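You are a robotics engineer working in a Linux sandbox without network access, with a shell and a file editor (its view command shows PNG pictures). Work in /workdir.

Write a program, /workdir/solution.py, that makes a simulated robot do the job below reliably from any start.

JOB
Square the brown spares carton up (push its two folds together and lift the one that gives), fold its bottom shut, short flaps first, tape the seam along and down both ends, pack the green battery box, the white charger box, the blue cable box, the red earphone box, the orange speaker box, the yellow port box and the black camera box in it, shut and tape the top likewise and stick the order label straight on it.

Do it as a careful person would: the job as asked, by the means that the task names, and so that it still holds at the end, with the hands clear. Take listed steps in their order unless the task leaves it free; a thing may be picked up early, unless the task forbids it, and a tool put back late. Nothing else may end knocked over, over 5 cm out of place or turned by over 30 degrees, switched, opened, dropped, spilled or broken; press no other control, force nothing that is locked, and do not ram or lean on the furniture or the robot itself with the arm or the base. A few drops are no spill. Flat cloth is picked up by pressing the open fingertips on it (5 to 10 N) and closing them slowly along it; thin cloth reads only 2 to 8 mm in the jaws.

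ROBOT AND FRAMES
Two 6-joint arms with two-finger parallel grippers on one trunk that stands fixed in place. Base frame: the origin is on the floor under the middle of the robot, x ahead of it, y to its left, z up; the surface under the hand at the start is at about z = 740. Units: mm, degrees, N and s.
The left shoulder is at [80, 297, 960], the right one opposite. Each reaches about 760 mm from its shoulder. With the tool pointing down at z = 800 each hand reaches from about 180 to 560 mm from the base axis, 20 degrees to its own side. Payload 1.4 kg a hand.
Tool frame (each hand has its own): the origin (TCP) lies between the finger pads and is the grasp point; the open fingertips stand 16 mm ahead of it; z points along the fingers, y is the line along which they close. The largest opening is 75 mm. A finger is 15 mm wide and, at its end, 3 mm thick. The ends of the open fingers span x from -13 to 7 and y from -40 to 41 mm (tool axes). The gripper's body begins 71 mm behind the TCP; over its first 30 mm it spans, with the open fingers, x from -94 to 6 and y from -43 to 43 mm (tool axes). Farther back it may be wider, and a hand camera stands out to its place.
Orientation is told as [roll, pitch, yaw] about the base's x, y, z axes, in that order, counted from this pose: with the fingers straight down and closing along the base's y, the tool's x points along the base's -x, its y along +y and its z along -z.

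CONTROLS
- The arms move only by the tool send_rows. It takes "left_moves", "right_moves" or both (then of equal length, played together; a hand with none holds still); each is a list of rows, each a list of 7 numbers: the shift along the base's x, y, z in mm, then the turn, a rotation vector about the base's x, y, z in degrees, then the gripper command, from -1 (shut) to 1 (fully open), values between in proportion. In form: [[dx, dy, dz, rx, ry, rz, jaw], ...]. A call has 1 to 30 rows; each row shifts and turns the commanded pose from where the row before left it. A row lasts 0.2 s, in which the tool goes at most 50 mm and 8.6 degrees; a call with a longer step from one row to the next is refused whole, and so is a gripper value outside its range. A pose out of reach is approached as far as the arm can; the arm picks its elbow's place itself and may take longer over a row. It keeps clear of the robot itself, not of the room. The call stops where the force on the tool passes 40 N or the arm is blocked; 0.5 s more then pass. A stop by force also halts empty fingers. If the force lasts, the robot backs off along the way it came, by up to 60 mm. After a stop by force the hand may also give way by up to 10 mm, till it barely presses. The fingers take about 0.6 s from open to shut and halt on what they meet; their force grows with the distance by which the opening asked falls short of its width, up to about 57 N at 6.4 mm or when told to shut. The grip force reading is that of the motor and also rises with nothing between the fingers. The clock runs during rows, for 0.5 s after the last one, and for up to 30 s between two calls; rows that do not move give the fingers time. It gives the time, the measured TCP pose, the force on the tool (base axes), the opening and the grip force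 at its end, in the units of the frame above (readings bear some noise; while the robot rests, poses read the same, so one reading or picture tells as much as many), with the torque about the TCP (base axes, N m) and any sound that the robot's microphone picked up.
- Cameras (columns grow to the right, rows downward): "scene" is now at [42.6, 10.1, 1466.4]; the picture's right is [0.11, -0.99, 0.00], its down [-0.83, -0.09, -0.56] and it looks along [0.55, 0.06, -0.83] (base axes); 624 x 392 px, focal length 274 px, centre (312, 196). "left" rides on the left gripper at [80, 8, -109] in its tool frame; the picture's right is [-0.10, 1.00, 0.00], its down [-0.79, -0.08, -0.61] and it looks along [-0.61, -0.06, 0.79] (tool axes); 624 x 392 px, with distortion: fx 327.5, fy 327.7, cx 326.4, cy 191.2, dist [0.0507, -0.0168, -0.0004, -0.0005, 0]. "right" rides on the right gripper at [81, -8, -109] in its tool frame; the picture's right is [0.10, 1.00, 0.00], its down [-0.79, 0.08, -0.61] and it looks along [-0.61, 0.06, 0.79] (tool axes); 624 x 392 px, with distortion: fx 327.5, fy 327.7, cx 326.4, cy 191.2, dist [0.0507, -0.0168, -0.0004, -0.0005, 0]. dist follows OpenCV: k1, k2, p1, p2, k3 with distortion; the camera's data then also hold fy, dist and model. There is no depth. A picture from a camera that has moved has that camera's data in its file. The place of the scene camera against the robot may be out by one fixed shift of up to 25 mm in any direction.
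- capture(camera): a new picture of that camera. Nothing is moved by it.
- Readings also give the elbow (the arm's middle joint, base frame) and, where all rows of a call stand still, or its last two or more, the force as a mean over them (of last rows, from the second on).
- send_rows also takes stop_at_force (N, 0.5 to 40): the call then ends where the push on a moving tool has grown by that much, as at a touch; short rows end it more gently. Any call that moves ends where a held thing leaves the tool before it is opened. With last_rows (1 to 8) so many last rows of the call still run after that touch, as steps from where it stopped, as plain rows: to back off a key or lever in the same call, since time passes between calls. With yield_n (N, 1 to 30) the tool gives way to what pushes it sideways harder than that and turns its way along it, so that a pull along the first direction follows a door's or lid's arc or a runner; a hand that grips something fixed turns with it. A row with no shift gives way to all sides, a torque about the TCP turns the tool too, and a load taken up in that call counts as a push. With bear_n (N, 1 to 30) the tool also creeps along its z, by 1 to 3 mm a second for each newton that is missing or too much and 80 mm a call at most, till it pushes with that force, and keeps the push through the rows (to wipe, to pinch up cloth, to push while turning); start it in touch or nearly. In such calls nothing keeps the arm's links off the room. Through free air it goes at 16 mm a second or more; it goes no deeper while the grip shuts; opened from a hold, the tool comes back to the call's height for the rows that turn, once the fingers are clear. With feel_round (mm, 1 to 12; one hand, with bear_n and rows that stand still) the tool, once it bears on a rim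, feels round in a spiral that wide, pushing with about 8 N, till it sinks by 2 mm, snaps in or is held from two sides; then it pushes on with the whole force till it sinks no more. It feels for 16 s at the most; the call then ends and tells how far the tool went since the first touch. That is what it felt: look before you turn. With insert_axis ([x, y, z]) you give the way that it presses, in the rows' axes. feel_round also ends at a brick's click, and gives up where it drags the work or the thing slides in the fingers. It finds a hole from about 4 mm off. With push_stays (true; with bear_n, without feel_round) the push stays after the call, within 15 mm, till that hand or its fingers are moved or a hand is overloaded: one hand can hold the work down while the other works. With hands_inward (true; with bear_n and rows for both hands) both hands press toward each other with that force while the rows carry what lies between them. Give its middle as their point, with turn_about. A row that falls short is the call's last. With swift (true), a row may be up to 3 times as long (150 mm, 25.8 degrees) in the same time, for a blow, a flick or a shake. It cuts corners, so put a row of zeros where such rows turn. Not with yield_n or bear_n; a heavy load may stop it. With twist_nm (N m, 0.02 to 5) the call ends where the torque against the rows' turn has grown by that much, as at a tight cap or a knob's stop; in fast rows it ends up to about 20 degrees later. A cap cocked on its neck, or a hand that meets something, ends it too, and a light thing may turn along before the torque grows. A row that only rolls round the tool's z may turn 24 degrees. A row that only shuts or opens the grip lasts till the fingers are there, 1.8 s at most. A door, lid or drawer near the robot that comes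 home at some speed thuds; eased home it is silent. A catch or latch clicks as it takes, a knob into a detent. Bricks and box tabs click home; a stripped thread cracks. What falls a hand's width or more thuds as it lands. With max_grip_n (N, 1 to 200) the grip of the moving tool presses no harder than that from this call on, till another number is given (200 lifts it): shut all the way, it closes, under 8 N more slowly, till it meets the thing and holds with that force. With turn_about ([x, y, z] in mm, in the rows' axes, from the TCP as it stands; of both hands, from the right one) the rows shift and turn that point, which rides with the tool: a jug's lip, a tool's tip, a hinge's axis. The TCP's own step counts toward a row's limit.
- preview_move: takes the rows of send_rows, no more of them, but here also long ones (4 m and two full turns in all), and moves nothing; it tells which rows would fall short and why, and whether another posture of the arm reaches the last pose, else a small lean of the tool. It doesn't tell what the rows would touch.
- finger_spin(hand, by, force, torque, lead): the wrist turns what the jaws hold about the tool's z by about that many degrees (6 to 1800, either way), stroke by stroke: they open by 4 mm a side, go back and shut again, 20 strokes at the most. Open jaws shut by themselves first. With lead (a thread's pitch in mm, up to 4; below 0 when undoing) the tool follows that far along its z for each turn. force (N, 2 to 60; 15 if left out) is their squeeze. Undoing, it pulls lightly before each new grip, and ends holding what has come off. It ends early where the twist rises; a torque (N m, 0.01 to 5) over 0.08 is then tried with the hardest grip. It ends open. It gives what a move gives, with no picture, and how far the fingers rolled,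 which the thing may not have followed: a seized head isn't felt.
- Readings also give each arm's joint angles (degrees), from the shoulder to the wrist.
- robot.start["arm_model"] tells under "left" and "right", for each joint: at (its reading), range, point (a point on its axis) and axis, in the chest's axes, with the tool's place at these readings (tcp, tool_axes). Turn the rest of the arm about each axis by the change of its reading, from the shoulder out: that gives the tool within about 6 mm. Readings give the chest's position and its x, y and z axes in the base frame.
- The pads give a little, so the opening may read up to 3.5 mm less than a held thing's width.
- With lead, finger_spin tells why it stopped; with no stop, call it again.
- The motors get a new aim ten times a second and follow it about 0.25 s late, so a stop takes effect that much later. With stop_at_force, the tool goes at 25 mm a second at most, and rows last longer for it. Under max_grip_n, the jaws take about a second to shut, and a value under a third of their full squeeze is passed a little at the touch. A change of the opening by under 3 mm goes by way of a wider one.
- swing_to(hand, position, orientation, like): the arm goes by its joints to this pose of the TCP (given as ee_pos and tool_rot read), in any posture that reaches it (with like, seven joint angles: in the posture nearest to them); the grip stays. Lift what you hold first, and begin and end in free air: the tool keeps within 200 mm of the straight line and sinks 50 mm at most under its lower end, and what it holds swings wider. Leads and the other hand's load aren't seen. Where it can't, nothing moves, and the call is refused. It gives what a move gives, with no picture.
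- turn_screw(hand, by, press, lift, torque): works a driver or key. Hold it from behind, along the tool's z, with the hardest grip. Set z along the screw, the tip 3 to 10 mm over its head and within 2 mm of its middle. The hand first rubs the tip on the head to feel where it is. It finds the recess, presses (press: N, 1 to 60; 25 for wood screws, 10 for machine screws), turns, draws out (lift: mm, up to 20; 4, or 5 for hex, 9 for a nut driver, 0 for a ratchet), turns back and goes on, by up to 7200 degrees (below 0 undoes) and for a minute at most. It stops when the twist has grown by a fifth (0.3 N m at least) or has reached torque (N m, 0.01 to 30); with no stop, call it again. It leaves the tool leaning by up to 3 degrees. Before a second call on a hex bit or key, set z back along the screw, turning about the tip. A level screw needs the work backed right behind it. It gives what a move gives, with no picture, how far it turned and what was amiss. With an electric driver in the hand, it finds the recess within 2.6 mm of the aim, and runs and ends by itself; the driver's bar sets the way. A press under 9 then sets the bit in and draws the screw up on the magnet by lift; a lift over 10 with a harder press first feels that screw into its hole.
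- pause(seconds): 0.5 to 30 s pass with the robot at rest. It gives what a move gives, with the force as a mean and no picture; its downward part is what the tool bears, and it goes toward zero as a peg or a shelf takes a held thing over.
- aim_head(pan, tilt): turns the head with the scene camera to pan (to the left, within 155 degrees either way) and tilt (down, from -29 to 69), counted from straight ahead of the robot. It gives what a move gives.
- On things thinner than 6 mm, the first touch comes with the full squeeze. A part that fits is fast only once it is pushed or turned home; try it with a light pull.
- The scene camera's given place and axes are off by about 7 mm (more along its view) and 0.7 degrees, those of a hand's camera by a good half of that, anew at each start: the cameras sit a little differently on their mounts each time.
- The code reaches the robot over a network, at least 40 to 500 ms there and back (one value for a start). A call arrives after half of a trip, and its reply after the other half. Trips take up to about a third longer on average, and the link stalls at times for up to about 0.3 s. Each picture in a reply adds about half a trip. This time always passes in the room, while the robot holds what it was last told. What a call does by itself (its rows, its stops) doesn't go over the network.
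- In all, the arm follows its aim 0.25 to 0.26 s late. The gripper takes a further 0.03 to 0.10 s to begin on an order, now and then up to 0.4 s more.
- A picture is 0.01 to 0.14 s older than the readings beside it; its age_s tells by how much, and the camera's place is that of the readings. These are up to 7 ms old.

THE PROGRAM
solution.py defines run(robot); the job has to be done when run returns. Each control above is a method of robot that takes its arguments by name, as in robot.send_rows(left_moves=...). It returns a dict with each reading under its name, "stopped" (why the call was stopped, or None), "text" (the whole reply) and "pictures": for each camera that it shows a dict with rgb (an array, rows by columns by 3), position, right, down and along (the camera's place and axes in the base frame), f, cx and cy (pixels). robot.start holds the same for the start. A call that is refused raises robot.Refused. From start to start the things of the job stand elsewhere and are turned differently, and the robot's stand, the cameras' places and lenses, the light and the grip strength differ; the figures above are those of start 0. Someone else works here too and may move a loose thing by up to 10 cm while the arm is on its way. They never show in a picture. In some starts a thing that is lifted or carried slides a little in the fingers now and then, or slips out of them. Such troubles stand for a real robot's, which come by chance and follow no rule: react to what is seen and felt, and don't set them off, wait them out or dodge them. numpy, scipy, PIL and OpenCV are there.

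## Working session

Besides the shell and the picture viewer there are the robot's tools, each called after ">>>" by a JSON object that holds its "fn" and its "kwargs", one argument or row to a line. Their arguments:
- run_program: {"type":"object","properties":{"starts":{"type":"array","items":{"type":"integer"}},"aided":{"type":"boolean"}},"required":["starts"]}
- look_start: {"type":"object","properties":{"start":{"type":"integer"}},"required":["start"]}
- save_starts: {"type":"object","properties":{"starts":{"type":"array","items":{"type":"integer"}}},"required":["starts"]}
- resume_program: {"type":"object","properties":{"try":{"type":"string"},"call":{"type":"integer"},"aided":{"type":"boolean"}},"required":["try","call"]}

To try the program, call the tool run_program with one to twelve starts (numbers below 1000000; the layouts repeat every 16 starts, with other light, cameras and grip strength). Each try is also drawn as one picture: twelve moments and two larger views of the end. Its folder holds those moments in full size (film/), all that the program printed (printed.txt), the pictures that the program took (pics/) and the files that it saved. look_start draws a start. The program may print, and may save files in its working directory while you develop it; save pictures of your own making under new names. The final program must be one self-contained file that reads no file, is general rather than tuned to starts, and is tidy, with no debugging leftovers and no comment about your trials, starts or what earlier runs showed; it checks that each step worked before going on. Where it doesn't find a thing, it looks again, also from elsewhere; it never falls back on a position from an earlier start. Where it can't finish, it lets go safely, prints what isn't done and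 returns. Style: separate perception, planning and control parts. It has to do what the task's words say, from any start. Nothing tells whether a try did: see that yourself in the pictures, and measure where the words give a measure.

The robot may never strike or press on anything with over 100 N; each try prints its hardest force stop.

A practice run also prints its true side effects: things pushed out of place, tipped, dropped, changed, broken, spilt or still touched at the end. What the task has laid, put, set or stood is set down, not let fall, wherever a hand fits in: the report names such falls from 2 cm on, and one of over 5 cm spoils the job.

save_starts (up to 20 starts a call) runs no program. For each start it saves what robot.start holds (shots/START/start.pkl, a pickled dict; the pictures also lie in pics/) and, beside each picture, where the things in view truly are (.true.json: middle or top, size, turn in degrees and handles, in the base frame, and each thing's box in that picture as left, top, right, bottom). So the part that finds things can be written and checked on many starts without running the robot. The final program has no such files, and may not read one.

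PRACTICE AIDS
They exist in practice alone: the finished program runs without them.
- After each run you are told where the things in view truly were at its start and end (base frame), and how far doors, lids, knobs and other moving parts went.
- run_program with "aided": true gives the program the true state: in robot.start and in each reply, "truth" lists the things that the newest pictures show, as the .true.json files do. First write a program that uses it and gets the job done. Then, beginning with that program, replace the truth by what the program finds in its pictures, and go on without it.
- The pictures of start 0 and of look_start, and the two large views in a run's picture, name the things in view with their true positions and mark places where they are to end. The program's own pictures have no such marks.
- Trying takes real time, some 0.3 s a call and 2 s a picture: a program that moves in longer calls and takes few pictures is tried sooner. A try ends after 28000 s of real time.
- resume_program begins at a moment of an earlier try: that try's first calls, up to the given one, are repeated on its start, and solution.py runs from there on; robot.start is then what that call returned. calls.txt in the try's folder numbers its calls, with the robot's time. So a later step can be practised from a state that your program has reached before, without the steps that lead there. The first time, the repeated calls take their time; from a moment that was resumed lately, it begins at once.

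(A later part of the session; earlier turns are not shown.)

```bash
cd /workdir && cat p/i_job.py | sed -n 421,812p
```

```text
        self.see_carton(*[Carton.lying(self.world.carton.ground, corner) for corner in (90, 65, 35, Carton.FLAT)])
        if abs(self.world.carton.corner - 92) > 9:
            raise Failed("the carton does not stay square")

    def push_folds(self, first, last, brace, cage):
        """Push the flat carton's folds together, and lift the one that gives until the walls stand."""
        def squeeze(*states, ground=first, high=0.0, rest=0):
            states = [(max(corner, begin), force) for corner, force in states]
            self.rig.move(speed=50, turn=20, rest=rest, left=[brace(ground, *state, 0, high) for state in states],
                          right=[cage(ground, *state, 0, 0, np.interp(state[0], (12, 30), (raised, 0))) for state in states])
            trace("squeezed", raised, *HANDS)
        begin, raised = self.world.carton.corner, 3.5
        self.travel(2, left=brace(first, begin, 0, 8, 50), right=cage(first, begin, 0, 0, 12, 60))
        self.check_carton()
        self.rig.move(speed=80, left=brace(first, begin, 0, 7, 12), right=cage(first, begin, 0, 0, 12, 12))
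        # The fold gives most easily to a push near its top.
        for correction in range(4):
            self.rig.move(speed=30, left=brace(first, begin, 0, 3), right=cage(first, begin, 0, 0, 12, raised))
            squeeze((2, 3), (2, 3), (2, 6), (2, 6), rest=2)
            too_high = raised + self.arms["right"].miss[2] - 4.2
            if abs(too_high) < 1.5 or begin > 8 or correction == 3:
                break
            self.rig.move(speed=50, left=[brace(first, begin, 2), brace(first, begin, 0, 3)],
                          right=[cage(first, begin, force, 0, gap, raised) for force, gap in ((2, 0), (0, 12))])
            raised = np.clip(raised - 0.8 * too_high, -1, 10)
        for hardest in (21, 25):
            breaking = [(6, 10), *[(12, force) for force in (12, 15, 18, 18, hardest, hardest, hardest, hardest)]]
            squeeze(*[state for state in breaking + list(RISING) if state[0] >= min(begin, 50)])
            held_apart = (self.arms["left"].miss - self.arms["right"].miss) @ first.R[:, 1]
            if held_apart < -50 or max(np.linalg.norm(arm.miss) for arm in self.arms.values()) > 70:
                raise Failed("the fingers have slipped off the carton's folds")
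            if held_apart < 33:
                break
        else:
            raise Failed("the carton's fold does not give")
        squeeze((60, 5))
        squeeze((60, 5), high=20)
        squeeze((70, 4), (80, 4), (95, 3.5), ground=last, high=20)
        held = cage(last, 95, 3, 8)
        self.rig.move(left=[self.arms["left"].aim, brace(last, 95, 0, 25, 40), brace(last, 95, 0, 130, 150)], right=held)

    def stand(self, up):
        """Turn the carton over between the fingertips until its top points up (1) or down (-1), and see that it is still square."""
        for _ in range(8):
            carton = self.world.carton
            sheared = up < 0 and abs(carton.corner - 90) > (6 if carton.stands else 15)
            if sheared and carton.stands:
                self.true_up()
            elif sheared:
                self.square(creased=True)
            elif carton.askew or carton.pose.R[2, 2] * up < 0.5:
                self.turn_over()
            else:
                return
        raise Failed("the carton does not come to stand as it should")

    def turn_over(self):
        carton, (frames, pinches) = self.world.carton, self.planner.turning(self.work.p)
        self.carry(frames, pinches)
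        held = frames[0][0].inv() @ carton.pose
        guesses = [carton.at(frames[-1][0] @ Pose(R=rot_y(more)) @ held).on_table() for more in (0, -90, 90)]
        self.world.carton = guesses[0]
        self.see_carton(*guesses[:2 if carton.flaps.max() < 60 else 3])

    def carry(self, frames, pinches, force=7.0):
        """Pinch the carton by two walls and take it through frames, for as long as it stays between the fingers."""
        def ways(*states):
            return {hand: [pinch(*state) for state in states] for hand, pinch in pinches.items()}

        def holding():
            return max(np.linalg.norm(arm.miss) for arm in self.arms.values()) < 22
        first, last = frames[0], frames[-1]
        self.travel(2, **{hand: way[0] for hand, way in ways((*first, 0, 35)).items()})
        self.check_carton()
        self.rig.move(speed=35, **ways((*first, 0, 8), (*first, 0, 2), (*first, 2), (*first, 4), (*first, force), (*first, force)))
        trace("pinched", *HANDS)
        if not holding():
            raise Failed("the fingers have missed the carton's walls")
        for part in (frames[:-5], frames[-5:-3], frames[-3:]):
            self.rig.move(speed=80, turn=20, rest=2, **ways(*[(*frame, force) for frame in part]))
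            trace("carried", *HANDS)
            if not holding():
                last = (part[-1][0].shifted(UP * max(0, *[arm.miss[2] for arm in self.arms.values()])), part[-1][1])
                break
        self.rig.move(speed=45, **ways((*last, 2), (*last, 0, 4), (*last, 0, 35)))

    def true_up(self):
        """Pull the standing carton square."""
        if self.world.carton.askew:
            self.draw(level(*self.work.p, -90))
        carton = self.world.carton
        self.lead_by_flaps(self.planner.truing(self.work.p))
        self.world.carton = Carton(level(*self.work.p[:2], carton.pose.p[2]) @ carton.across.inv() @ carton.pose, 90, carton.flaps)
        self.see_carton(self.world.carton, carton)

    def draw(self, place, slack=1.0):
        """Bring the carton's middle to a place and its seam along that place's x: by a long flap if they stand up, or else by its walls."""
        for _ in range(4):
            carton = self.world.carton
            goal = Pose((*place.p[:2], carton.lid.p[2]), place.R)
            far, turn = carton.lid.gap(goal)
            if far < 22 * slack and turn < 7 * slack:
                return
            if carton.flaps[carton.upper][2:].max() < 15:
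                self.lead_by_flaps(self.planner.drawing(goal))
            else:
                frames = swivelling(carton.across, goal.p, goal.yaw + 90)
                self.carry(frames, self.planner.pinches(frames, TO_SWIVEL))
            self.world.carton = carton.at(goal @ carton.lid.inv() @ carton.pose)
            self.see_carton(self.world.carton, carton)
        raise Failed("the carton does not come to its place")

    def lead_by_flaps(self, ways):
        """Grip a flap at the start of each hand's way and, if the jaws have caught it, lead it to the way's end."""
        def at(index, jaw, high=0.0):
            return {hand: way[index].opened(jaw).shifted(UP * high) for hand, way in ways.items()}
        self.travel(3, **{"right": resting("right"), **at(0, 50, 45)})
        self.rig.move(speed=80, **at(0, 50))
        self.rig.move(rest=3, grip=self.FULL_GRIP, **at(0, 0))
        caught = min(self.arms[hand].width for hand in ways) > 0.7
        if caught:
            self.rig.move(speed=60, turn=20, rest=1, **ways)
        trace("flap", *ways)
        self.rig.move(rest=3, **at(-1 if caught else 0, 50))
        self.rig.move(**at(-1 if caught else 0, 50, 50))

    # ---- shutting and taping an end

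    def fold_short(self):
        """Fold the short flaps in, well past shut, and hold them there so that they come to rest shut."""
        lid = self.world.carton.lid
        folds = self.planner.short_folds(lid)

        def ways(states):
            return {hand: [fold(lid, *state) for state in states] for hand, fold in folds.items()}
        self.travel(2, **{hand: way[0] for hand, way in ways(SHORT_FOLD).items()})
        self.check_carton()
        self.rig.move(speed=65, **ways(SHORT_FOLD))
        trace("overbent", *HANDS)
        self.rig.pause(12)
        self.rig.move(speed=100, **ways(SHORT_RELEASE))
        standing, self.world.carton = self.world.carton, self.world.carton.folded(90, 90, 0, 0)
        self.see_carton(self.world.carton, standing)
        if self.world.carton.flaps[standing.upper][:2].min() < 60:
            raise Failed("the short flaps do not stay down")

    def move_gun(self, place, suits=lambda gun: False):
        """Lay the gun in a place, unless it suits as it lies."""
        for slack in (8, 14, 20, 20):
            self.seek_gun()
            far, turn = self.world.gun.gap(place)
            if far < slack and turn < 8 or suits(self.world.gun):
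                return
            grasp, _ = self.planner.carry_grasp([self.world.gun, place])
            self.take_gun(grasp)
            self.put_gun(grasp, place)
        raise Failed("the gun does not come to lie in its place")

    def put_gun_back(self):
        if self.gun_home is not None:
            self.move_gun(self.gun_home)

    def fold_long(self, lid):
        """Fold both long flaps down, and leave the left hand holding them."""
        folds, begin = self.planner.long_folds(lid), np.clip(self.world.carton.flaps[self.world.carton.upper][2:].min() - 5, 0, 75)
        self.travel(2, **{hand: fold(lid, 0, 0, 40) for hand, fold in folds.items()})
        self.check_carton()
        self.rig.move(speed=60, **{hand: [fold(lid, begin / 2, 0, 20), fold(lid, begin, 0, 8)] for hand, fold in folds.items()})
        forces = dict.fromkeys(HANDS, 4.0)
        for angle in [angle for angle in (8, 20, 35, 50, 65, 80, 90, 90, 90) if angle > begin]:
            self.rig.move(speed=50, **{hand: fold(lid, angle, forces[hand], 4) for hand, fold in folds.items()})
            trace("long", angle, *HANDS)
            if angle == 90 and max(arm.miss[2] for arm in self.arms.values()) < 10:
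                break
            forces = {hand: np.clip(forces[hand] + 0.8 * arm.lacking(unit(arm.aim.push)), 2, 10) for hand, arm in self.arms.items()}
        else:
            raise Failed("the long flaps do not go down")
        self.world.carton = self.world.carton.folded(90, 90, 90, 90)
        straddle = partial(straddling, folds["left"].args[-1], lid)
        self.rig.move(speed=40, rest=2, left=[straddle(*state) for state in STRADDLE])
        off = self.arms["right"].aim.pushing((0, 0, 0))
        self.rig.move(speed=80, right=[off, off.shifted(lid.R @ (0, -60, 40))])
        trace("held", "left")

    def tape(self):
        if self.world.carton.flaps[self.world.carton.upper].min() > 80 and self.is_taped():
            return
        self.draw(self.work, slack=1.6)
        lid = self.world.carton.lid
        self.move_gun(self.gun_parking, lambda gun: max(gun.gap(self.gun_parking)) < 20 and self.planner.tape_grasp(lid, gun)[1] > 0)
        grasp, _ = self.planner.tape_grasp(lid, self.world.gun)
        steady, _ = self.planner.steady(lid, grasp)
        trace("taping", self.planner.tape_grasp(lid, self.world.gun)[1], grasp.R[0, 2], self.planner.steady(lid, grasp)[1], steady.args[:2])
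        self.fold_long(lid)
        self.take_gun(grasp)
        self.tape_far_end(grasp, lid)
        self.tape_seam(grasp, lid, steady)
        self.travel(left=resting("left"))
        self.put_gun(grasp, self.gun_parking)
        if not self.is_taped():
            raise Failed("the tape does not cover the seam and both ends")

    def is_taped(self):
        """Whether the tape shows along the seam and down both ends."""
        cameras, lid = self.see_carton(), self.world.carton.lid
        end = Carton.LONG / 2 + Carton.CARD
        self.go_alone("right", self.planner.view_from("right", lid((end, 0, -25)), 300, lid.R[:, 0], 53))
        lines = ((cameras, (-115, 0, 0), (115, 0, 0)), (cameras[:2], (-end, 0, -8), (-end, 0, -34)),
                 ([self.look("right")], (end, 0, -10), (end, 0, -34)))
        shares = [max(tape_share(camera, lid, *line) for camera in seen_by) for seen_by, *line in lines]
        trace("taped", shares)
        return min(shares) > 0.84

    def tape_far_end(self, grasp, lid):
        """Stick the tape to the far wall, against the left hand's hold, and roll it up and over the edge."""
        hold, right, way = self.arms["left"].aim, self.arms["right"], partial(stroke, grasp, lid)

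        def holding(*pushes):
            return [hold.pushing(hold.push + lid.R[:, 0] * push) for push in pushes]
        self.travel(right=way(TAPE_APPROACH)[0])
        self.rig.move(speed=60, right=way(TAPE_APPROACH))
        trace("stroke", lid, "near")
        self.rig.listen()
        self.rig.move(speed=35, rest=2, right=way(TAPE_STICK), left=holding(0, 1, 2, 3))
        trace("stroke", lid, "stuck")
        at_wall = right.point
        self.rig.move(speed=35, right=way(TAPE_UP[:1]))
        heard = self.rig.listen()
        if "rip" not in heard + self.roll(35, right=way(TAPE_UP[1:]), left=holding(3, 2, 1, 0)):
            raise Failed("the tape has not taken on the carton")
        trace("stroke", lid, "up")
        self.tape_over_edge(way, lambda: (at_wall - right.point) @ lid.R[:, 0])
        trace("stroke", lid, "over")
        for back in ((), TAPE_BACK):
            if "rip" in self.roll(35, right=way([*back, *TAPE_ON])) and np.linalg.norm(right.miss) < 40:
                return
            trace("stroke", lid, "dry")
        raise Failed("the tape has not taken on the flaps")

    def tape_over_edge(self, way, beyond_wall):
        """Bring the roller over the far edge in small steps, and press it down by degrees once it is on the flaps.

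        Pressed down too soon, it rolls back off their ends; but the tape tears if it is drawn far without pressure.
        """
        along, push = 124.0, 0.0
        for _ in range(16):
            self.roll(35, right=way([(along, 11 if push else 14 + 0.24 * (124 - along), 22, 0, -push)]))
            trace("edge", along, push, beyond_wall(), "right")
            if beyond_wall() < 24:
                along, push = max(along - 5, 75), push if beyond_wall() > 17 else 0.0
            elif push < 6:
                along, push = along - 2, push + 2
            else:
                return
        raise Failed("the gun does not get over the carton's edge")

    def tape_seam(self, grasp, lid, steady):
        """With the flaps held by the tape, take the left hand aside, and roll along the seam and on over the near end."""
        hold = self.arms["left"].aim
        aside = [hold.pushing(-UP * 3), hold.shifted(lid.R @ (-5, 0, 12)), hold.shifted(lid.R @ (-20, 80, 20)),
                 steady().shifted(lid.R @ (-40, 40, 25)), steady().shifted(UP * 12)]
        trace("stroke", lid, "on")
        self.rig.move(speed=100, left=aside)
        self.rig.move(speed=40, left=[steady(2), steady(6), steady(10)])
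        self.roll(60, right=stroke(grasp, self.as_felt(lid), TAPE_ALONG))
        trace("stroke", lid, "along")
        self.tape_near_end(grasp, self.as_felt(lid), steady)
        self.rig.move(speed=80, left=[steady(), *aside[:2:-1]])

    def as_felt(self, lid):
        """A lid at the height at which the gun's roller rests on it."""
        return lid.shifted(UP * np.clip(lid.inv()(self.arms["right"].point)[2] - Gun.ROLLER_RADIUS, -8, 3))

    def tape_near_end(self, grasp, lid, steady):
        """Feel for the lid's near edge with the roller, roll down the wall against the left hand's hold, and cut."""
        self.roll(30, right=stroke(grasp, lid, TAPE_OUT), left=steady(14))
        for _ in range(3):
            trace("stroke", lid, "out")
            if self.arms["right"].miss[2] < 8:
                break
            lid = lid @ Pose((-6, 0, -2))
            self.roll(30, right=stroke(grasp, lid, TAPE_OUT[-1:]))
        self.rig.move(speed=32, right=stroke(grasp, lid, TAPE_IN), left=[steady(14, -push) for push in (1, 2, 3)])
        trace("stroke", lid, "down")
        for aim in stroke(grasp, lid, TAPE_CUT):
            if "snap" in self.rig.listen():
                break
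            self.rig.move(turn=15, right=aim)
        self.rig.move(speed=50, right=stroke(grasp, lid, TAPE_LEAVE), left=steady(14))

    def roll(self, speed, **ways):
        """A move during which the tape has to stay whole.  Returns what is heard."""
        self.rig.move(speed=speed, **ways)
        heard = self.rig.listen()
        if "snap" in heard:
            raise Failed("the tape has torn")
        return heard

    # ---- packing and labelling

    def pack(self, name):
        """Put a box into the carton.  It is in once the jaws have held it all the way to its place there."""
        if name not in self.world.boxes and self.has_fallen_in(name):
            return
        for _ in range(6):
            chosen = self.take_box(name, self.planner.packing)
            if chosen or not (self.shift(self.box(name), [], self.planner) or self.unblock(self.box(name))):
                break
        if chosen is None:
            raise Failed(f"the {name} box cannot be taken as it lies")
        hand, _, place, way = chosen
        self.check_carton()
        self.put(hand, way)
        self.world.packed[name] = place.at(self.world.carton.lid.inv() @ place.pose)
        trace("stowed", self.world.packed[name].pose.p, place)

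    def has_fallen_in(self, name):
        """Look for a box that is lost, in the carton and on the table.  Returns whether it is in the carton."""
        lid = self.world.carton.lid
        expected = Box(name, lid.shifted(-UP * 80))
        self.go_alone("left", self.planner.view_from("left", expected.pose.p, 370, UP, 0))
        score, box = find_packed(self.look("left"), lid, expected, self.world.packed.values())
        trace("packed", (score, box), lid.inv()(box.pose.p))
        if score < 0.65:
            try:
                self.seek_boxes([name])
                return False
            except Failed:
                if score < 0.2:
                    raise
        self.world.packed[name] = box.at(lid.inv() @ box.pose)
        return True

    def unblock(self, box):
        """Move one of the boxes that lie in front of or beside a box.  Returns whether there was any way to."""
        zones = [self.planner.lane(box), Block(box.pose, box.size + 70)]
        others = [other for other in self.world.boxes.values() if other is not box and Solids(zones).clearance(other.balls) < 0]
        return any(self.shift(other, zones, self.planner) for other in sorted(others, key=lambda other: other.pose.p[0]))

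    def label(self):
        self.move_gun(self.gun_parking, lambda gun: self.planner.label_moves()[1] > 3)
        label = find_label(self.look_closely("right", self.world.feeder.p, 300), self.world.feeder, 110, range(-30, 31, 3))
        if label is None:
            raise Failed("the label is not on its feeder")
        self.world.feeder, carton = label, self.world.carton
        (spot, hold, dab), rating = self.planner.label_moves()
        trace("label", spot.p, hold.args, dab.args, rating)
        if rating < -3:
            raise Failed("the label cannot be brought to the carton")
        self.take_label(partial(hold, label))
        scene = self.look("scene")
        if has_moved(scene, carton):
            self.world.carton = find_carton([scene], [carton], 120) or carton
        place = self.world.carton.lid @ spot
        self.lay_label(partial(hold, place), partial(dab, place))
        self.press_label(partial(dab, place))
        stuck = next(filter(None, (find_label(camera, place, 40, range(-30, 31, 3)) for camera in self.see_carton())), None)
        if stuck is None or abs(wrap(stuck.yaw - self.world.carton.lid.yaw, 180)) > 8:
            raise Failed("the label does not lie straight on the carton")

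    def take_label(self, hold):
        approach, lift = ([hold(*state) for state in states] for states in (LABEL_APPROACH, LABEL_LIFT))
        self.travel(right=approach[0])
        self.rig.move(speed=80, right=approach[:2])
        self.rig.move(speed=30, rest=2, right=approach[2])
        self.arms["right"].trim()
        self.rig.move(speed=30, rest=1, right=approach[2:])
        trace("round label", "right")
        self.rig.move(rest=3, right=lift[:1])
        self.rig.move(speed=80, right=lift)

    def lay_label(self, hold, dab):
        """Lay the label's far end on the carton, pin it there with the left hand, and let the near end go."""
        laying, leaving = ([hold(*state) for state in states] for states in (LABEL_LAY, LABEL_LEAVE))
        self.travel(2, right=laying[0], left=dab(45, 60, 60))
        trace("label held", "right")
        self.rig.move(speed=40, right=laying)
        self.rig.move(speed=50, rest=2, left=[dab(42, 0, 22), dab(42, 0, 1), dab(42, 0, 0, 5)])
        self.rig.move(speed=40, rest=3, right=[leaving[0].opened(0), leaving[0]])
        self.rig.move(speed=30, right=leaving)
        self.travel(right=resting("right"))

    def press_label(self, dab):
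        last = (42, 0)
        for spot in LABEL_DABS:
            self.rig.move(speed=70, rest=1, left=[dab(*last), dab(*last, 12), dab(*spot, 12), dab(*spot), dab(*spot, 0, 5)])
            last = spot
        self.rig.move(speed=70, left=[dab(*last), dab(*last, 60)])


def run(robot):
    Job(robot).run()
```

```bash
cd /workdir && cat p/h_control.py && grep -n "TAPE_" -A3 p/f_moves.py | head -60 && cat fake.py | head -80
```

```text
# ======================================================================================================
# Control
# ======================================================================================================

class Arm(ArmModel):
    """Turns aims into commands that allow for the arm's errors, its friction and its softness."""

    FRICTION = vec(0.42, 1.12, 1.0, 1.0, 1.1, 0.97)
    DROOP = vec(0, 0.18, 0.1, 0, 0, 0)

    def __init__(self, hand, start):
        super().__init__(hand)
        self.nominal = Kinematics(hand)
        self.read(start)
        self.mount = self.read_pose.inv() @ Camera(start["pictures"][hand]).pose
        self.restart(self.width)

    def read(self, readings):
        self.joints = np.delete(np.array(readings[self.hand + "_joint angles"], float), 2)
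        self.read_pose = Pose(readings[self.hand + "_ee_pos"], from_rpy(*readings[self.hand + "_tool_rot"]))
        self.width = readings[self.hand + "_gripper_width"]

    def restart(self, jaw):
        """Go on from the measured pose, as the robot does after a stop."""
        self.command, self.sent, self.wanted = self.read_pose, self.joints, self.joints
        self.lead, self.lag = np.zeros(6), np.zeros(6)
        self.aim = Aim(self.kin.forward(self.wanted), jaw)

    def correct(self, errors):
        self.errors, self.kin = errors, Kinematics(self.hand, errors)
        self.aim = Aim(self.kin.forward(self.wanted), self.aim.jaw)

    def trim(self):
        """Up to the next journey, make up for what more friction than usual holds the joints back by.  The hand must be free."""
        self.lag = np.clip(self.lag + 0.9 * (self.wanted - self.angles), -1, 1)

    @property
    def torque(self):
        """What the joints exert beyond the arm's own weight and friction."""
        return np.radians(self.sent - self.joints - self.lead * self.FRICTION - self.lag + self.DROOP) * self.STIFFNESS

    @property
    def angles(self):
        return self.joints - slack(self.joints, self.lead) - self.FLEX * self.torque

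    @property
    def pose(self):
        return self.kin.forward(self.angles)

    @property
    def point(self):
        """Where the working point is."""
        return self.pose(self.aim.at)

    @property
    def miss(self):
        """From where the working point should be to where it is."""
        return self.point - self.aim.pose(self.aim.at)

    @property
    def strain(self):
        """How far the command lies beyond the aim."""
        return self.command.gap(self.aim.pose)[0]

    def push(self):
        """The force that the hand exerts at its working point."""
        trust = 1 / (np.radians(self.FRICTION) * self.STIFFNESS)
        levers = self.levers(self.angles, self.aim.at)
        return np.linalg.lstsq(levers * trust[:, None], (self.torque - self.burden(self.angles)) * trust, rcond=None)[0]

    def lacking(self, direction):
        """The further force along a direction that would bring the working point to its aim."""
        levers = self.levers(self.angles, self.aim.at) @ direction
        return -self.miss @ direction / np.sum(1000 * levers ** 2 / self.STIFFNESS)

    def step_to(self, aim):
        """The shift and the turn of the command that lead on to an aim."""
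        q = self.kin.inverse(aim.pose)
        if self.kin.margin(q) < -6:
            raise Failed(f"the {self.hand} hand cannot reach {aim.pose.p.round()}")
        self.lead = np.clip(self.lead + (q - self.wanted) / 0.25, -1, 1)
        self.wanted, self.aim = q, aim
        q = q + slack(q, self.lead) + self.lead * self.FRICTION + self.lag - self.DROOP + self.give(q, aim)
        self.sent = np.clip(q, self.kin.LOW + vec(1, 1, 17, 0.5, 1, 1), self.kin.HIGH - 0.5)
        before, self.command = self.command, self.nominal.forward(self.sent)
        return np.r_[self.command.p - before.p, to_rotvec(self.command.R @ before.R.T)]


class Rig:
    """Both arms."""

    ROW_TIME, ROWS, SETTLING, ROW_SHIFT, ROW_TURN = 0.2, 30, 2, 49.0, 8.4

    def __init__(self, robot):
        self.robot, self.heard = robot, ""
        self.arms = {hand: Arm(hand, robot.start) for hand in HANDS}
        self.adrift = set()

    def call(self, control, **arguments):
        try:
            return getattr(self.robot, control)(**arguments)
        except self.robot.Refused as refusal:
            raise Failed(f"the robot has refused a call: {refusal}") from None

    def take(self, reply):
        self.heard += str(reply.get("heard", ""))
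        for arm in self.arms.values():
            arm.read(reply)
        return reply

    def play(self, tracks, **options):
        """Play one aim a row for each hand in tracks."""
        for hand, track in tracks.items():
            kin = self.arms[hand].kin
            if min(kin.margin(kin.inverse(aim.pose)) for aim in track) < -6:
                raise Failed(f"a move of the {hand} hand leads out of its reach")
        rows, strains = {hand: [] for hand in tracks}, []
        for aims in zip(*tracks.values()):
            steps = [self.arms[hand].step_to(aim) for hand, aim in zip(tracks, aims)]
            parts = 1 + int(max(max(np.linalg.norm(s[:3]) / self.ROW_SHIFT, np.linalg.norm(s[3:]) / self.ROW_TURN) for s in steps))
            for hand, aim, step in zip(tracks, aims, steps):
                rows[hand] += [[*map(float, step / parts), float(np.clip(2 * aim.jaw / OPEN - 1, -1, 1))]] * parts
            strains += [max(self.arms[hand].strain for hand in tracks)] * parts
        ends = self.call_ends(strains)
        for first, last in zip([0] + ends, ends):
            settling = self.SETTLING if last < len(strains) else 0
            self.send({hand: rows[hand][first:last] + [[0.0] * 6 + rows[hand][last - 1][6:]] * settling for hand in rows}, options)

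    def call_ends(self, strains):
        """After which rows the calls of a long move end: where no arm sags much, or the robot takes it to be blocked."""
        ends, count = [0], len(strains)
        while count - ends[-1] > self.ROWS:
            last = ends[-1] + self.ROWS - self.SETTLING
            ends.append(min(range(last, max(min(count - self.ROWS, last - 8), ends[-1] + 1) - 1, -1), key=lambda end: max(strains[end - 1], 25)))
        return ends[1:] + [count]

    def send(self, rows, options):
        reply = self.take(self.call("send_rows", **{hand + "_moves": rows[hand] for hand in rows}, **options))
        halted = [hand for hand in HANDS if reply["stopped"] or f"{hand} hand out of reach" in reply["text"]]
        for hand in halted:
            arm = self.arms[hand]
            arm.restart((rows[hand][-1][6] + 1) * OPEN / 2 if hand in rows else arm.aim.jaw)
            self.adrift.add(hand)
            if f"({hand} hand): the held thing left" in reply["text"]:
                arm.load = Load()
        if halted:
            raise Failed(reply["stopped"] or f"the {halted[0]} hand fell short of its way")

    def move(self, speed=120.0, turn=36.0, rest=0, grip=None, **ways):
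        """Lead hands through their aims on straight lines, in step with each other, and rest for some rows."""
        ways = {hand: [way] if isinstance(way, Aim) else list(way) for hand, way in ways.items()}
        tracks = {hand: [self.arms[hand].aim] for hand in ways}
        for index in range(max(map(len, ways.values()))):
            legs = {hand: (tracks[hand][-1], way[min(index, len(way) - 1)]) for hand, way in ways.items()}
            gaps = [a.pose.gap(b.pose) for a, b in legs.values()]
            count = 1 + int(max(max(far / speed, angle / turn) for far, angle in gaps) / self.ROW_TIME)
            for hand, (a, b) in legs.items():
                tracks[hand] += [a.toward(b, (k + 1) / count) for k in range(count)]
        self.play({hand: track[1:] + track[-1:] * rest for hand, track in tracks.items()}, **({"max_grip_n": grip} if grip else {}))

    def follow(self, paths, jaws, rest=1):
        """Lead hands along paths of postures, easing in and out."""
        length = max(len(path) for path in paths.values()) - 1
        count = math.ceil(length / 2) + 2
        pace = np.minimum(np.minimum(np.arange(count) + 1.5, np.arange(count)[::-1] + 0.8), 3)
        tracks = {}
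        for hand, path in paths.items():
            self.arms[hand].lag = np.zeros(6)
            places = np.cumsum(pace) / pace.sum() * (len(path) - 1)
            postures = np.column_stack([np.interp(places, np.arange(len(path)), joint) for joint in path.T])
            tracks[hand] = [Aim(self.arms[hand].kin.forward(q), jaws[hand]) for q in postures]
        self.play({hand: track + track[-1:] * rest for hand, track in tracks.items()})

    def jaws(self, hand, opening, grip=None):
        """Open or shut a hand where it is.  Returns the opening that it comes to."""
        self.move(rest=3, grip=grip, **{hand: self.arms[hand].aim.opened(opening)})
        return self.arms[hand].width

    def listen(self):
        """What has been heard since the last time."""
        heard, self.heard = self.heard, ""
        return heard

    def pause(self, seconds):
        self.take(self.call("pause", seconds=seconds))

    def anchor(self, hand):
        """Make the robot's commanded pose the same as the one reckoned here.  The hand must be in free air."""
        arm = self.arms[hand]
        orientation = Rotation.from_matrix(arm.command.R @ TOOL_DOWN).as_euler("xyz", degrees=True)
        self.take(self.call("swing_to", hand=hand, position=arm.command.p.tolist(), orientation=orientation.tolist(),
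                            like=np.insert(arm.sent, 2, 0).tolist()))
        self.adrift.discard(hand)

    def aim_head(self, pan, tilt):
        self.take(self.call("aim_head", pan=pan, tilt=tilt))

    def picture(self, camera):
        return self.call("capture", camera=camera)["pictures"][camera]


150:TAPE_APPROACH = ((168, 54, 22), (163, -51, 15), (149, -51, 15))
151:TAPE_STICK = ((136, -51, 15), (136, -51, 15, -2), (136, -51, 15, -4), (136, -51, 15, -5))
152:TAPE_UP = ((136, -28, 16, -5.5), (136, -3, 18, -5.5), (136, 5, 20, -3), (136, 10, 21, -1), (132, 15, 22))
153:TAPE_ON = ((72, 12, 22, 0, -6),)
154:TAPE_BACK = ((105, 12, 22, 0, -6), (105, 12, 22, 0, -7))
155:TAPE_ALONG = ((60, 12, 26, -1, -6), (-100, 12, 38, -1, -6))
156:TAPE_OUT = ((-116, 12, 43, -1, -3), (-127, 12, 47, -1, -1), (-140, 8, 50, -1, 0), (-144, -12, 52, 0, -0.5))
157:TAPE_IN = ((-136, -14, 52, 2), (-136, -14, 52, 4), (-136, -26, 52, 5), (-136, -54, 52, 5, -1))
158:TAPE_CUT = tuple((-136, -54, lean, 5) for lean in (43, 38, 33, 28))
159:TAPE_LEAVE = ((-138, -54, 30), (-160, -54, 25), (-165, 50, 25))
160:TAPE_CORNERS = (*TAPE_APPROACH[:2], *TAPE_ON, TAPE_ALONG[-1], *TAPE_OUT[2:], TAPE_IN[-1], *TAPE_LEAVE[1:])
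161-
162-
163-def box_grasp(box, turn, pitch):
# dry run with a kinematic fake robot and perfect perception: fake.py layouts [grep pattern]
import sys,io,re,contextlib,os
exec(open('/workdir/plib.py').read())
FIRST=0;LAST=99;SNAP={};SKIP=();LIMIT=1e5
exec(open('/workdir/dev.py').read())
LAY=pickle.load(open('/workdir/layouts.pkl','rb'))
class Fake:
    Refused=RuntimeError
    def __init__(s,i): s.start=shot(i); s.t=0; s.job=None; s.grip={h:0 for h in HANDS}; s.w={h:75 for h in HANDS}; s.pics=0
    def reply(s):
        r=dict(stopped=None,text='',heard='rip'); D['n']+=1; D['time']=s.t
        for h,a in s.job.arms.items():
            q=a.wanted+slack(a.wanted,a.lead); P=a.nominal.forward(q)
            r.update({h+'_joint angles':np.insert(q,2,0),h+'_ee_pos':P.p,h+'_tool_rot':Rotation.from_matrix(P.R@TOOL_DOWN).as_euler('xyz',degrees=True),h+'_gripper_width':max(s.w[h],s.grip[h])})
        return r
    def send_rows(s,**k):
        for h in HANDS:
            if h+'_moves' in k: n=len(k[h+'_moves']); s.w[h]=(k[h+'_moves'][-1][6]+1)*37.5
        s.t+=n*.2+.8; return s.reply()
    def pause(s,seconds): s.t+=seconds; return s.reply()
class Pic:
    def without(s,*a): return s
def find_carton(c,g,r): return g[0]
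def find_box(c,b,r): return 1.0,b
def find_packed(c,l,b,o): return 1.0,b
def find_gun(c,g,*a): return g
def find_label(c,l,*a): return l
def tape_share(*a): return 1.0
def has_moved(*a): return False
def find_board(c,t): return D['job'].world.board
_play=Rig.play
def play(self,tracks,**o):
    worst=(99,);lim=(99,)
    for k in range(0,len(list(tracks.values())[0]),2):
        B={}
        for h,a in self.arms.items():
            aim=tracks[h][k] if h in tracks else a.aim; q=a.kin.inverse(aim.pose)
            if q is None: return _play(self,tracks,**o)
            q=q+a.give(q,aim); B[h]=a.balls(q,aim.jaw)
            if h in tracks: lim=min(lim,(a.kin.margin(q),h,fmt(q)),(Solids(World().room()).clearance(B[h]),h,'body'))
        worst=min(worst,(between(*B.values()),k))
    if worst[0]<5.5: say('WARN arms %.0f'%worst[0])
    if lim[0]<0: say('WARN limit %.0f %s %s'%lim)
    _play(self,tracks,**o)
Rig.play=play
class Dry(Job):
    def look(s,name): s.rig.robot.pics+=1; return Pic()
    def calibrate(s):
        L=s.L; T=L['T']; W=s.world; c=T['carton']; s.rest()
        R=np.random.default_rng(s.seed); k=float(s.seed>=16); g=np.r_[R.normal(size=2)*3*k,0]
        n=lambda P,d,a:P.shifted(g).moved(*R.normal(size=3)*(d,d,a)*k)
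        for a in s.arms.values(): a.correct(Calibration.arm_errors(Calibration,a.hand,R.normal(size=15)*Errors.SPREAD*.85*k))
        W.carton=Carton.lying(n(level(*c['centre'][:2],740,c['yaw']+90),1,.3),2.2); W.table=n(level(*L['table']),3,.3); W.board=n(level(*L['board']),5,1)
        for h in HANDS:
            V=s.planner.calibration_views(h); trace('views',len(V))
            for v in V: s.go_alone(h,v)
        W.gun=n(level(*W.table.p+(-125,-270,29)-g,4),4,2); l=T['order label']; W.feeder=n(level(*l['centre'],l['yaw']+90),3,1)
        W.boxes={m.split()[0]:Box(m.split()[0],n(level(*t['centre'],t['yaw']+90),3,2)) for m,t in T.items() if m.split()[0] in Box.SIZES and m.endswith('box')}
        if s.seed>=48:
            for _ in range(200):
                b=list(W.boxes.values())[R.integers(7)]; b=b.at(b.pose.moved(*(rot_z(R.uniform(0,360))[:2,0]*R.uniform(50,100)),R.normal()*15))
                if Solids(W.obstacles('table',b.name)).clearance(b.balls)>6 and W.on_table(b.corners)>10 and min(np.linalg.norm(b.pose.p-a.kin.base) for a in s.arms.values())<770: W.boxes[b.name]=b; trace('moved',b); break
    seek_gun=seek_label=lambda s:s.rest()
    def seek_boxes(s,n): list(s.look_round())
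    def take(s,hand,way,width,*a): s.rig.robot.grip[hand]=width[0]; Job.take(s,hand,way,width,*a)
    def put(s,hand,way): Job.put(s,hand,way); s.rig.robot.grip[hand]=1
    def slide(s,h,m,a,b,*x,**k):
        Job.slide(s,h,m,a,b,*x,**k)
        if abs(a[2]-746)<.1: s.world.carton=s.world.carton.at(s.world.carton.pose.shifted(b-a))
    def attempt(s,step): step()
def dry(i):
    r=Fake(i%16); r.grip['left']=1; j=r.job=Dry(r); j.L=LAY[i%16]; j.seed=i; D['n']=0; t=time.process_time(); o=io.StringIO()
    with contextlib.redirect_stdout(o):
        try: j.run()
        except Exception: print('CRASH',traceback.format_exc(limit=-2).replace('\n','\nCRASH'))
    return o.getvalue()+'END %d: %ds %d calls %d pics cpu %d\n'%(i,r.t,D['n'],r.pics,time.process_time()-t)
if __name__=='__main__':
    from multiprocessing import Pool
    I=range(16) if sys.argv[1]=='all' else range(*map(int,sys.argv[1].split(':'))) if ':' in sys.argv[1] else [int(i) for i in sys.argv[1].split(',')]
    for i,o in zip(I,Pool(2).imap(dry,I)):
```

```bash
cd /workdir; grep -n -E "PLATE|def room|post" -A4 p/c_things.py | head -50; cat dev.py | head -90; ls runs/073_start85 | head; cat off.py
```

```text
157:    PLATE = span(Pose(), (-100, 166), (-400, 400), (775, 876))
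158-
159-    def __init__(self):
160-        self.table = self.board = self.gun = self.feeder = self.carton = None
161-        self.boxes, self.packed, self.missed = {}, {}, []
--
181:    def room(self):
182:        """All that stands fast, but for the table: the robot's plate, post and shoulders, the walls and the cupboard."""
183:        blocks = [self.PLATE, span(Pose(), (-100, -28), (-37, 37), (860, 1500))]
184-        blocks += [span(Pose(Kinematics(hand).base), (-50, 48), (-50, 50), (-85, 55)) for hand in HANDS]
185-        if self.table is not None:
186-            blocks += [span(self.table, (-900, 900), (-900, -497), (-700, 1500)), span(self.table, (-150, 900), (520, 1500), (-700, 70)),
187-                       span(self.table, (-150, 900), (720, 1500), (0, 220)), self.leaflet(self.board)]

# ---------------------------------------------------------------- dev only
import pickle, traceback, signal, time, os
np.set_printoptions(precision=1,suppress=True,linewidth=200)
class Watchdog(BaseException): pass
class Enough(BaseException): pass
D={'t0':time.time(),'gauge':np.zeros(3),'T':{},'n':globals().get('N0',0),'job':None,'f':None,'out':None,'time':0}
def _dog():
    def bite(*a): raise Watchdog('cpu')
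    try: signal.signal(signal.SIGPROF,bite); signal.setitimer(signal.ITIMER_PROF,90,5)
    except ValueError: pass
    if time.time()-D['t0']>LIMIT: raise Watchdog('real time')
def freeze(o):
    if isinstance(o,dict): return {k:freeze(v) for k,v in o.items() if k not in('robot','planner')}
    if isinstance(o,(list,tuple)): return type(o)(freeze(v) for v in o)
    if type(o).__name__ in globals() and hasattr(o,'__dict__'): return {'__c':type(o).__name__,'__d':freeze(o.__dict__)}
    return o
def thaw(o):
    if isinstance(o,dict):
        if '__c' in o: x=object.__new__(globals()[o['__c']]); x.__dict__.update(thaw(o['__d'])); return x
        return {k:thaw(v) for k,v in o.items()}
    if isinstance(o,(list,tuple)): return type(o)(thaw(v) for v in o)
    return o
def revive(state,robot):
    job=thaw(state); job.rig.robot=robot; job.arms=job.rig.arms; job.planner=Planner(job.world,job.arms)
    for a in job.arms.values(): a.__dict__.setdefault("lag",np.zeros(6))
    return job
def _put(name,kw,r):
    if D['f']: pickle.dump((D['n'],name,kw,r),D['f']); D['f'].flush()
KNOWN=('time_s','left_','right_','chest','head pan','left joints','right joints','stops so far')
class Logged:
    def __init__(s,robot): s._r=robot; s.start=robot.start; s.Refused=robot.Refused; s._log('start',{},robot.start)
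    def _log(s,name,kw,r):
        d=dict(r); d['pictures']={c:dict(p,rgb=cv2.imencode('.png',p['rgb'])[1]) for c,p in r.get('pictures',{}).items()}; _put(name,kw,d)
        D['time']=r.get('time_s',D['time'])
        if name not in('capture','start'):
            D['T']={}; extra=[l for l in r['text'].split('\n') if not l.startswith(KNOWN)]
            if extra: say('!!',' | '.join(extra)[:260],loud=any('heard: rip' not in e and 'heard: snap' not in e for e in extra))
        else:
            for t in r.get('truth') or []: D['T'][t['name'].replace('brown spares ','')]=t
    def __getattr__(s,name):
        fn=getattr(s._r,name)
        def call(**kw):
            D['n']+=1; _dog(); r=fn(**kw); s._log(name,kw,r); return r
        return call
def say(*a,loud=False):
    line='#%d %ds '%(D['n'],D['time'])+' '.join(a)
    if D['out']: D['out'].write(line+'\n'); D['out'].flush()
    if loud or not D['out']: print(line)
def true_carton(T):
    P=[];N=[]
    for n,t in T.items():
        w=n.split()
        if w[0]!='carton' or n in('carton inside','carton leaflet'): continue
        if len(w)==1: N.append(('front',0)); P.append(t['centre'])
        elif w[2]=='wall': N.append((w[1],0)); P.append(t['centre'])
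        else: N.append((w[1],(1 if w[2]=='top' else -1)*(50.5 if w[1] in('front','back') else 47))); P.append(t['pivot'])
    if len(P)<3: return None
    a=np.mean([180-T[n]['now'] if 'back' in n else T[n]['now'] for n in ('carton back wall','carton left wall','carton right wall') if n in T] or [90])
    e=vec(-cos(a),sin(a),0); m=vec(sin(a),cos(a),0)
    W={'front':-85*e-[0,1.75,0],'back':85*e+[0,1.75,0],'left':[120,0,0]+1.75*m,'right':[-120,0,0]-1.75*m}
    M=np.array([W[w]+[0,0,z] for w,z in N]); P=np.array(P,float)
    R=Rotation.align_vectors(P-P.mean(0),M-M.mean(0))[0].as_matrix()
    c=Carton(Pose(P.mean(0)-R@M.mean(0),R),a)
    c.named=' '.join(''.join(w[0] for w in n.split()[1:3])+'%.0f'%t['now'] for n,t in sorted(T.items(),key=lambda e:e[0].split()[::-1]) if n.endswith('flap') and abs(t['now'])>2.5)
    return c
def _err(P,name,per,dy):
    t=[t for n,t in D['T'].items() if n.startswith(name[0]) and n.endswith(name[1])]
    return '(e%d,%d,%d/%d)'%(*np.round(P.p-D['gauge']-t[0]['centre']),round(wrap(P.yaw-t[0]['yaw']-dy,per)))+('TILT%d'%t[0]['tilt'] if t[0].get('tilt',0)>4 else '') if t else '(?)'
def fmt(o,tag=''):
    if isinstance(o,str):
        if o in HANDS and tag not in('choose','route','slide') and D['job']: a=D['job'].arms[o]; return '%s(miss%s F%s w%.1f)'%(o[0].upper(),fmt(a.miss),a.push(),a.width)
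        return o
    if isinstance(o,Box): return o.name[:3]+'%d,%d'%tuple(o.pose.p[:2])+_err(o.pose,(o.name,' box'),180,90)
    if isinstance(o,Carton):
        t=true_carton(D['T']); s='%s h%d Z%s a%d f%s'%(fmt(o.pose.p),o.lid.yaw,fmt(o.pose.R[:,2]),o.corner,fmt(o.flaps[o.upper]))
        return s+(' TRUE e%s r%s a%d %s'%(fmt(o.pose.p-D['gauge']-t.pose.p),fmt(to_rotvec(o.pose.R@t.pose.R.T)),t.corner,t.named) if t else '')
    if isinstance(o,Pose): return '%s/%d'%(fmt(o.p),o.yaw)+(_err(o,('red','gun'),360,0) if tag=='gun' else _err(o,('order','label'),180,90) if tag=='label' else '')
    if isinstance(o,Calibration):
        g,tb,_,E=o.unpack(o.x); t=true_carton(D['T'])
        if t: D['gauge']=(Carton.lying(g,2.2).pose.p-t.pose.p)*[1,1,0]
        return 'gauge%s table%s '%(fmt(D['gauge']),fmt(tb.p))+' '.join('%s%s'%(E[h].offset,fmt(E[h].shift)) for h in HANDS)
    if isinstance(o,np.ndarray): return '['+','.join('%d'%round(v) for v in o.ravel())+']'
    if isinstance(o,(list,tuple)): return '('+' '.join(fmt(v,tag) for v in o)+')'
    if isinstance(o,(float,np.floating)): return '%.2f'%o if abs(o)<2 else '%.0f'%o
    return str(o)
def trace(tag,*a):
    if tag=='step':
        job,i,name=a; D['job']=job
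        if i<FIRST or i in SKIP: return True
calls.txt
film
film.png
log.pkl
pics
printed.txt
solution.py
trace.txt
# offline access to logged runs: cams(run) -> {call: Camera(.name,.truth)}, states(run) -> {step:(call,job)}
from plib import *
import plib
FIRST=0;LAST=99;SNAP={};SKIP=();LIMIT=1e9
_s=open('/workdir/dev.py').read().replace('def trace(','def trace_dev(').replace('Worker.look=look','')
exec(_s,plib.__dict__)
from plib import *
def cams(run):
    out={}
    for n,fn,kw,r in load(run):
        if fn=='capture': last=r
        elif fn=='camera':
            c=Camera(last['pictures'][kw['name']]); c.pose=thaw(kw['pose']); c.tint=kw['tint']; c.free=cv2.imdecode(kw['free'],0).astype(np.float32); c.name=kw['name']
            c.truth={t['name'].replace('brown spares ',''):t for t in last.get('truth') or []}; out[n]=c
    return out
def states(run):
    out={}
    for n,fn,kw,r in load(run,False):
        if fn=='state': j=revive(kw['job'],None); j.gauge=kw['gauge']; j.call=n; out[kw['step']]=j
    return out
def wall(cam,lid,end,sc=3):
    Y,Z=np.meshgrid(np.arange(-95,95,1/sc)*end,np.arange(10,-115,-1/sc))
    im=sample(cam.rgb,cam.project(lid(np.dstack([np.full_like(Y,end*123.5),Y,Z])))); im=np.ascontiguousarray((255*(im/255)**.7).astype(np.uint8))
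    for z in range(0,-105,-10): r=(10-z)*sc; cv2.line(im,(60*sc,r),(65*sc,r),(0,255,255),1); cv2.putText(im,str(-z),(50*sc,r+4),0,.4,(0,0,255),1)
    cv2.line(im,(95*sc,0),(95*sc,20),(0,255,255),1)
    return im
def lidview(cam,lid,sc=2):
    X,Y=np.meshgrid(np.arange(-140,140,1/sc),np.arange(95,-95,-1/sc))
    im=sample(cam.rgb,cam.project(lid(np.dstack([X,Y,0*X])))); return np.ascontiguousarray((255*(im/255)**.7).astype(np.uint8))
```

```bash
cd /workdir && grep -h -o -E "(left|right) hand out of reach.*robot's body[^)]*" runs/*/printed.txt | wc -l; grep -l "robot's body" runs/*/printed.txt; grep -h -E "^#[0-9]+ (work|taping|calibration)" runs/073_start85/printed.txt runs/073_start91/printed.txt | cut -c1-420
```

```text
20
runs/004_start0/printed.txt
runs/027_start8/printed.txt
runs/028_start8/printed.txt
runs/047_start24/printed.txt
runs/047_start30/printed.txt
runs/070_start66/printed.txt
runs/070_start68/printed.txt
runs/073_start85/printed.txt
runs/073_start91/printed.txt
```

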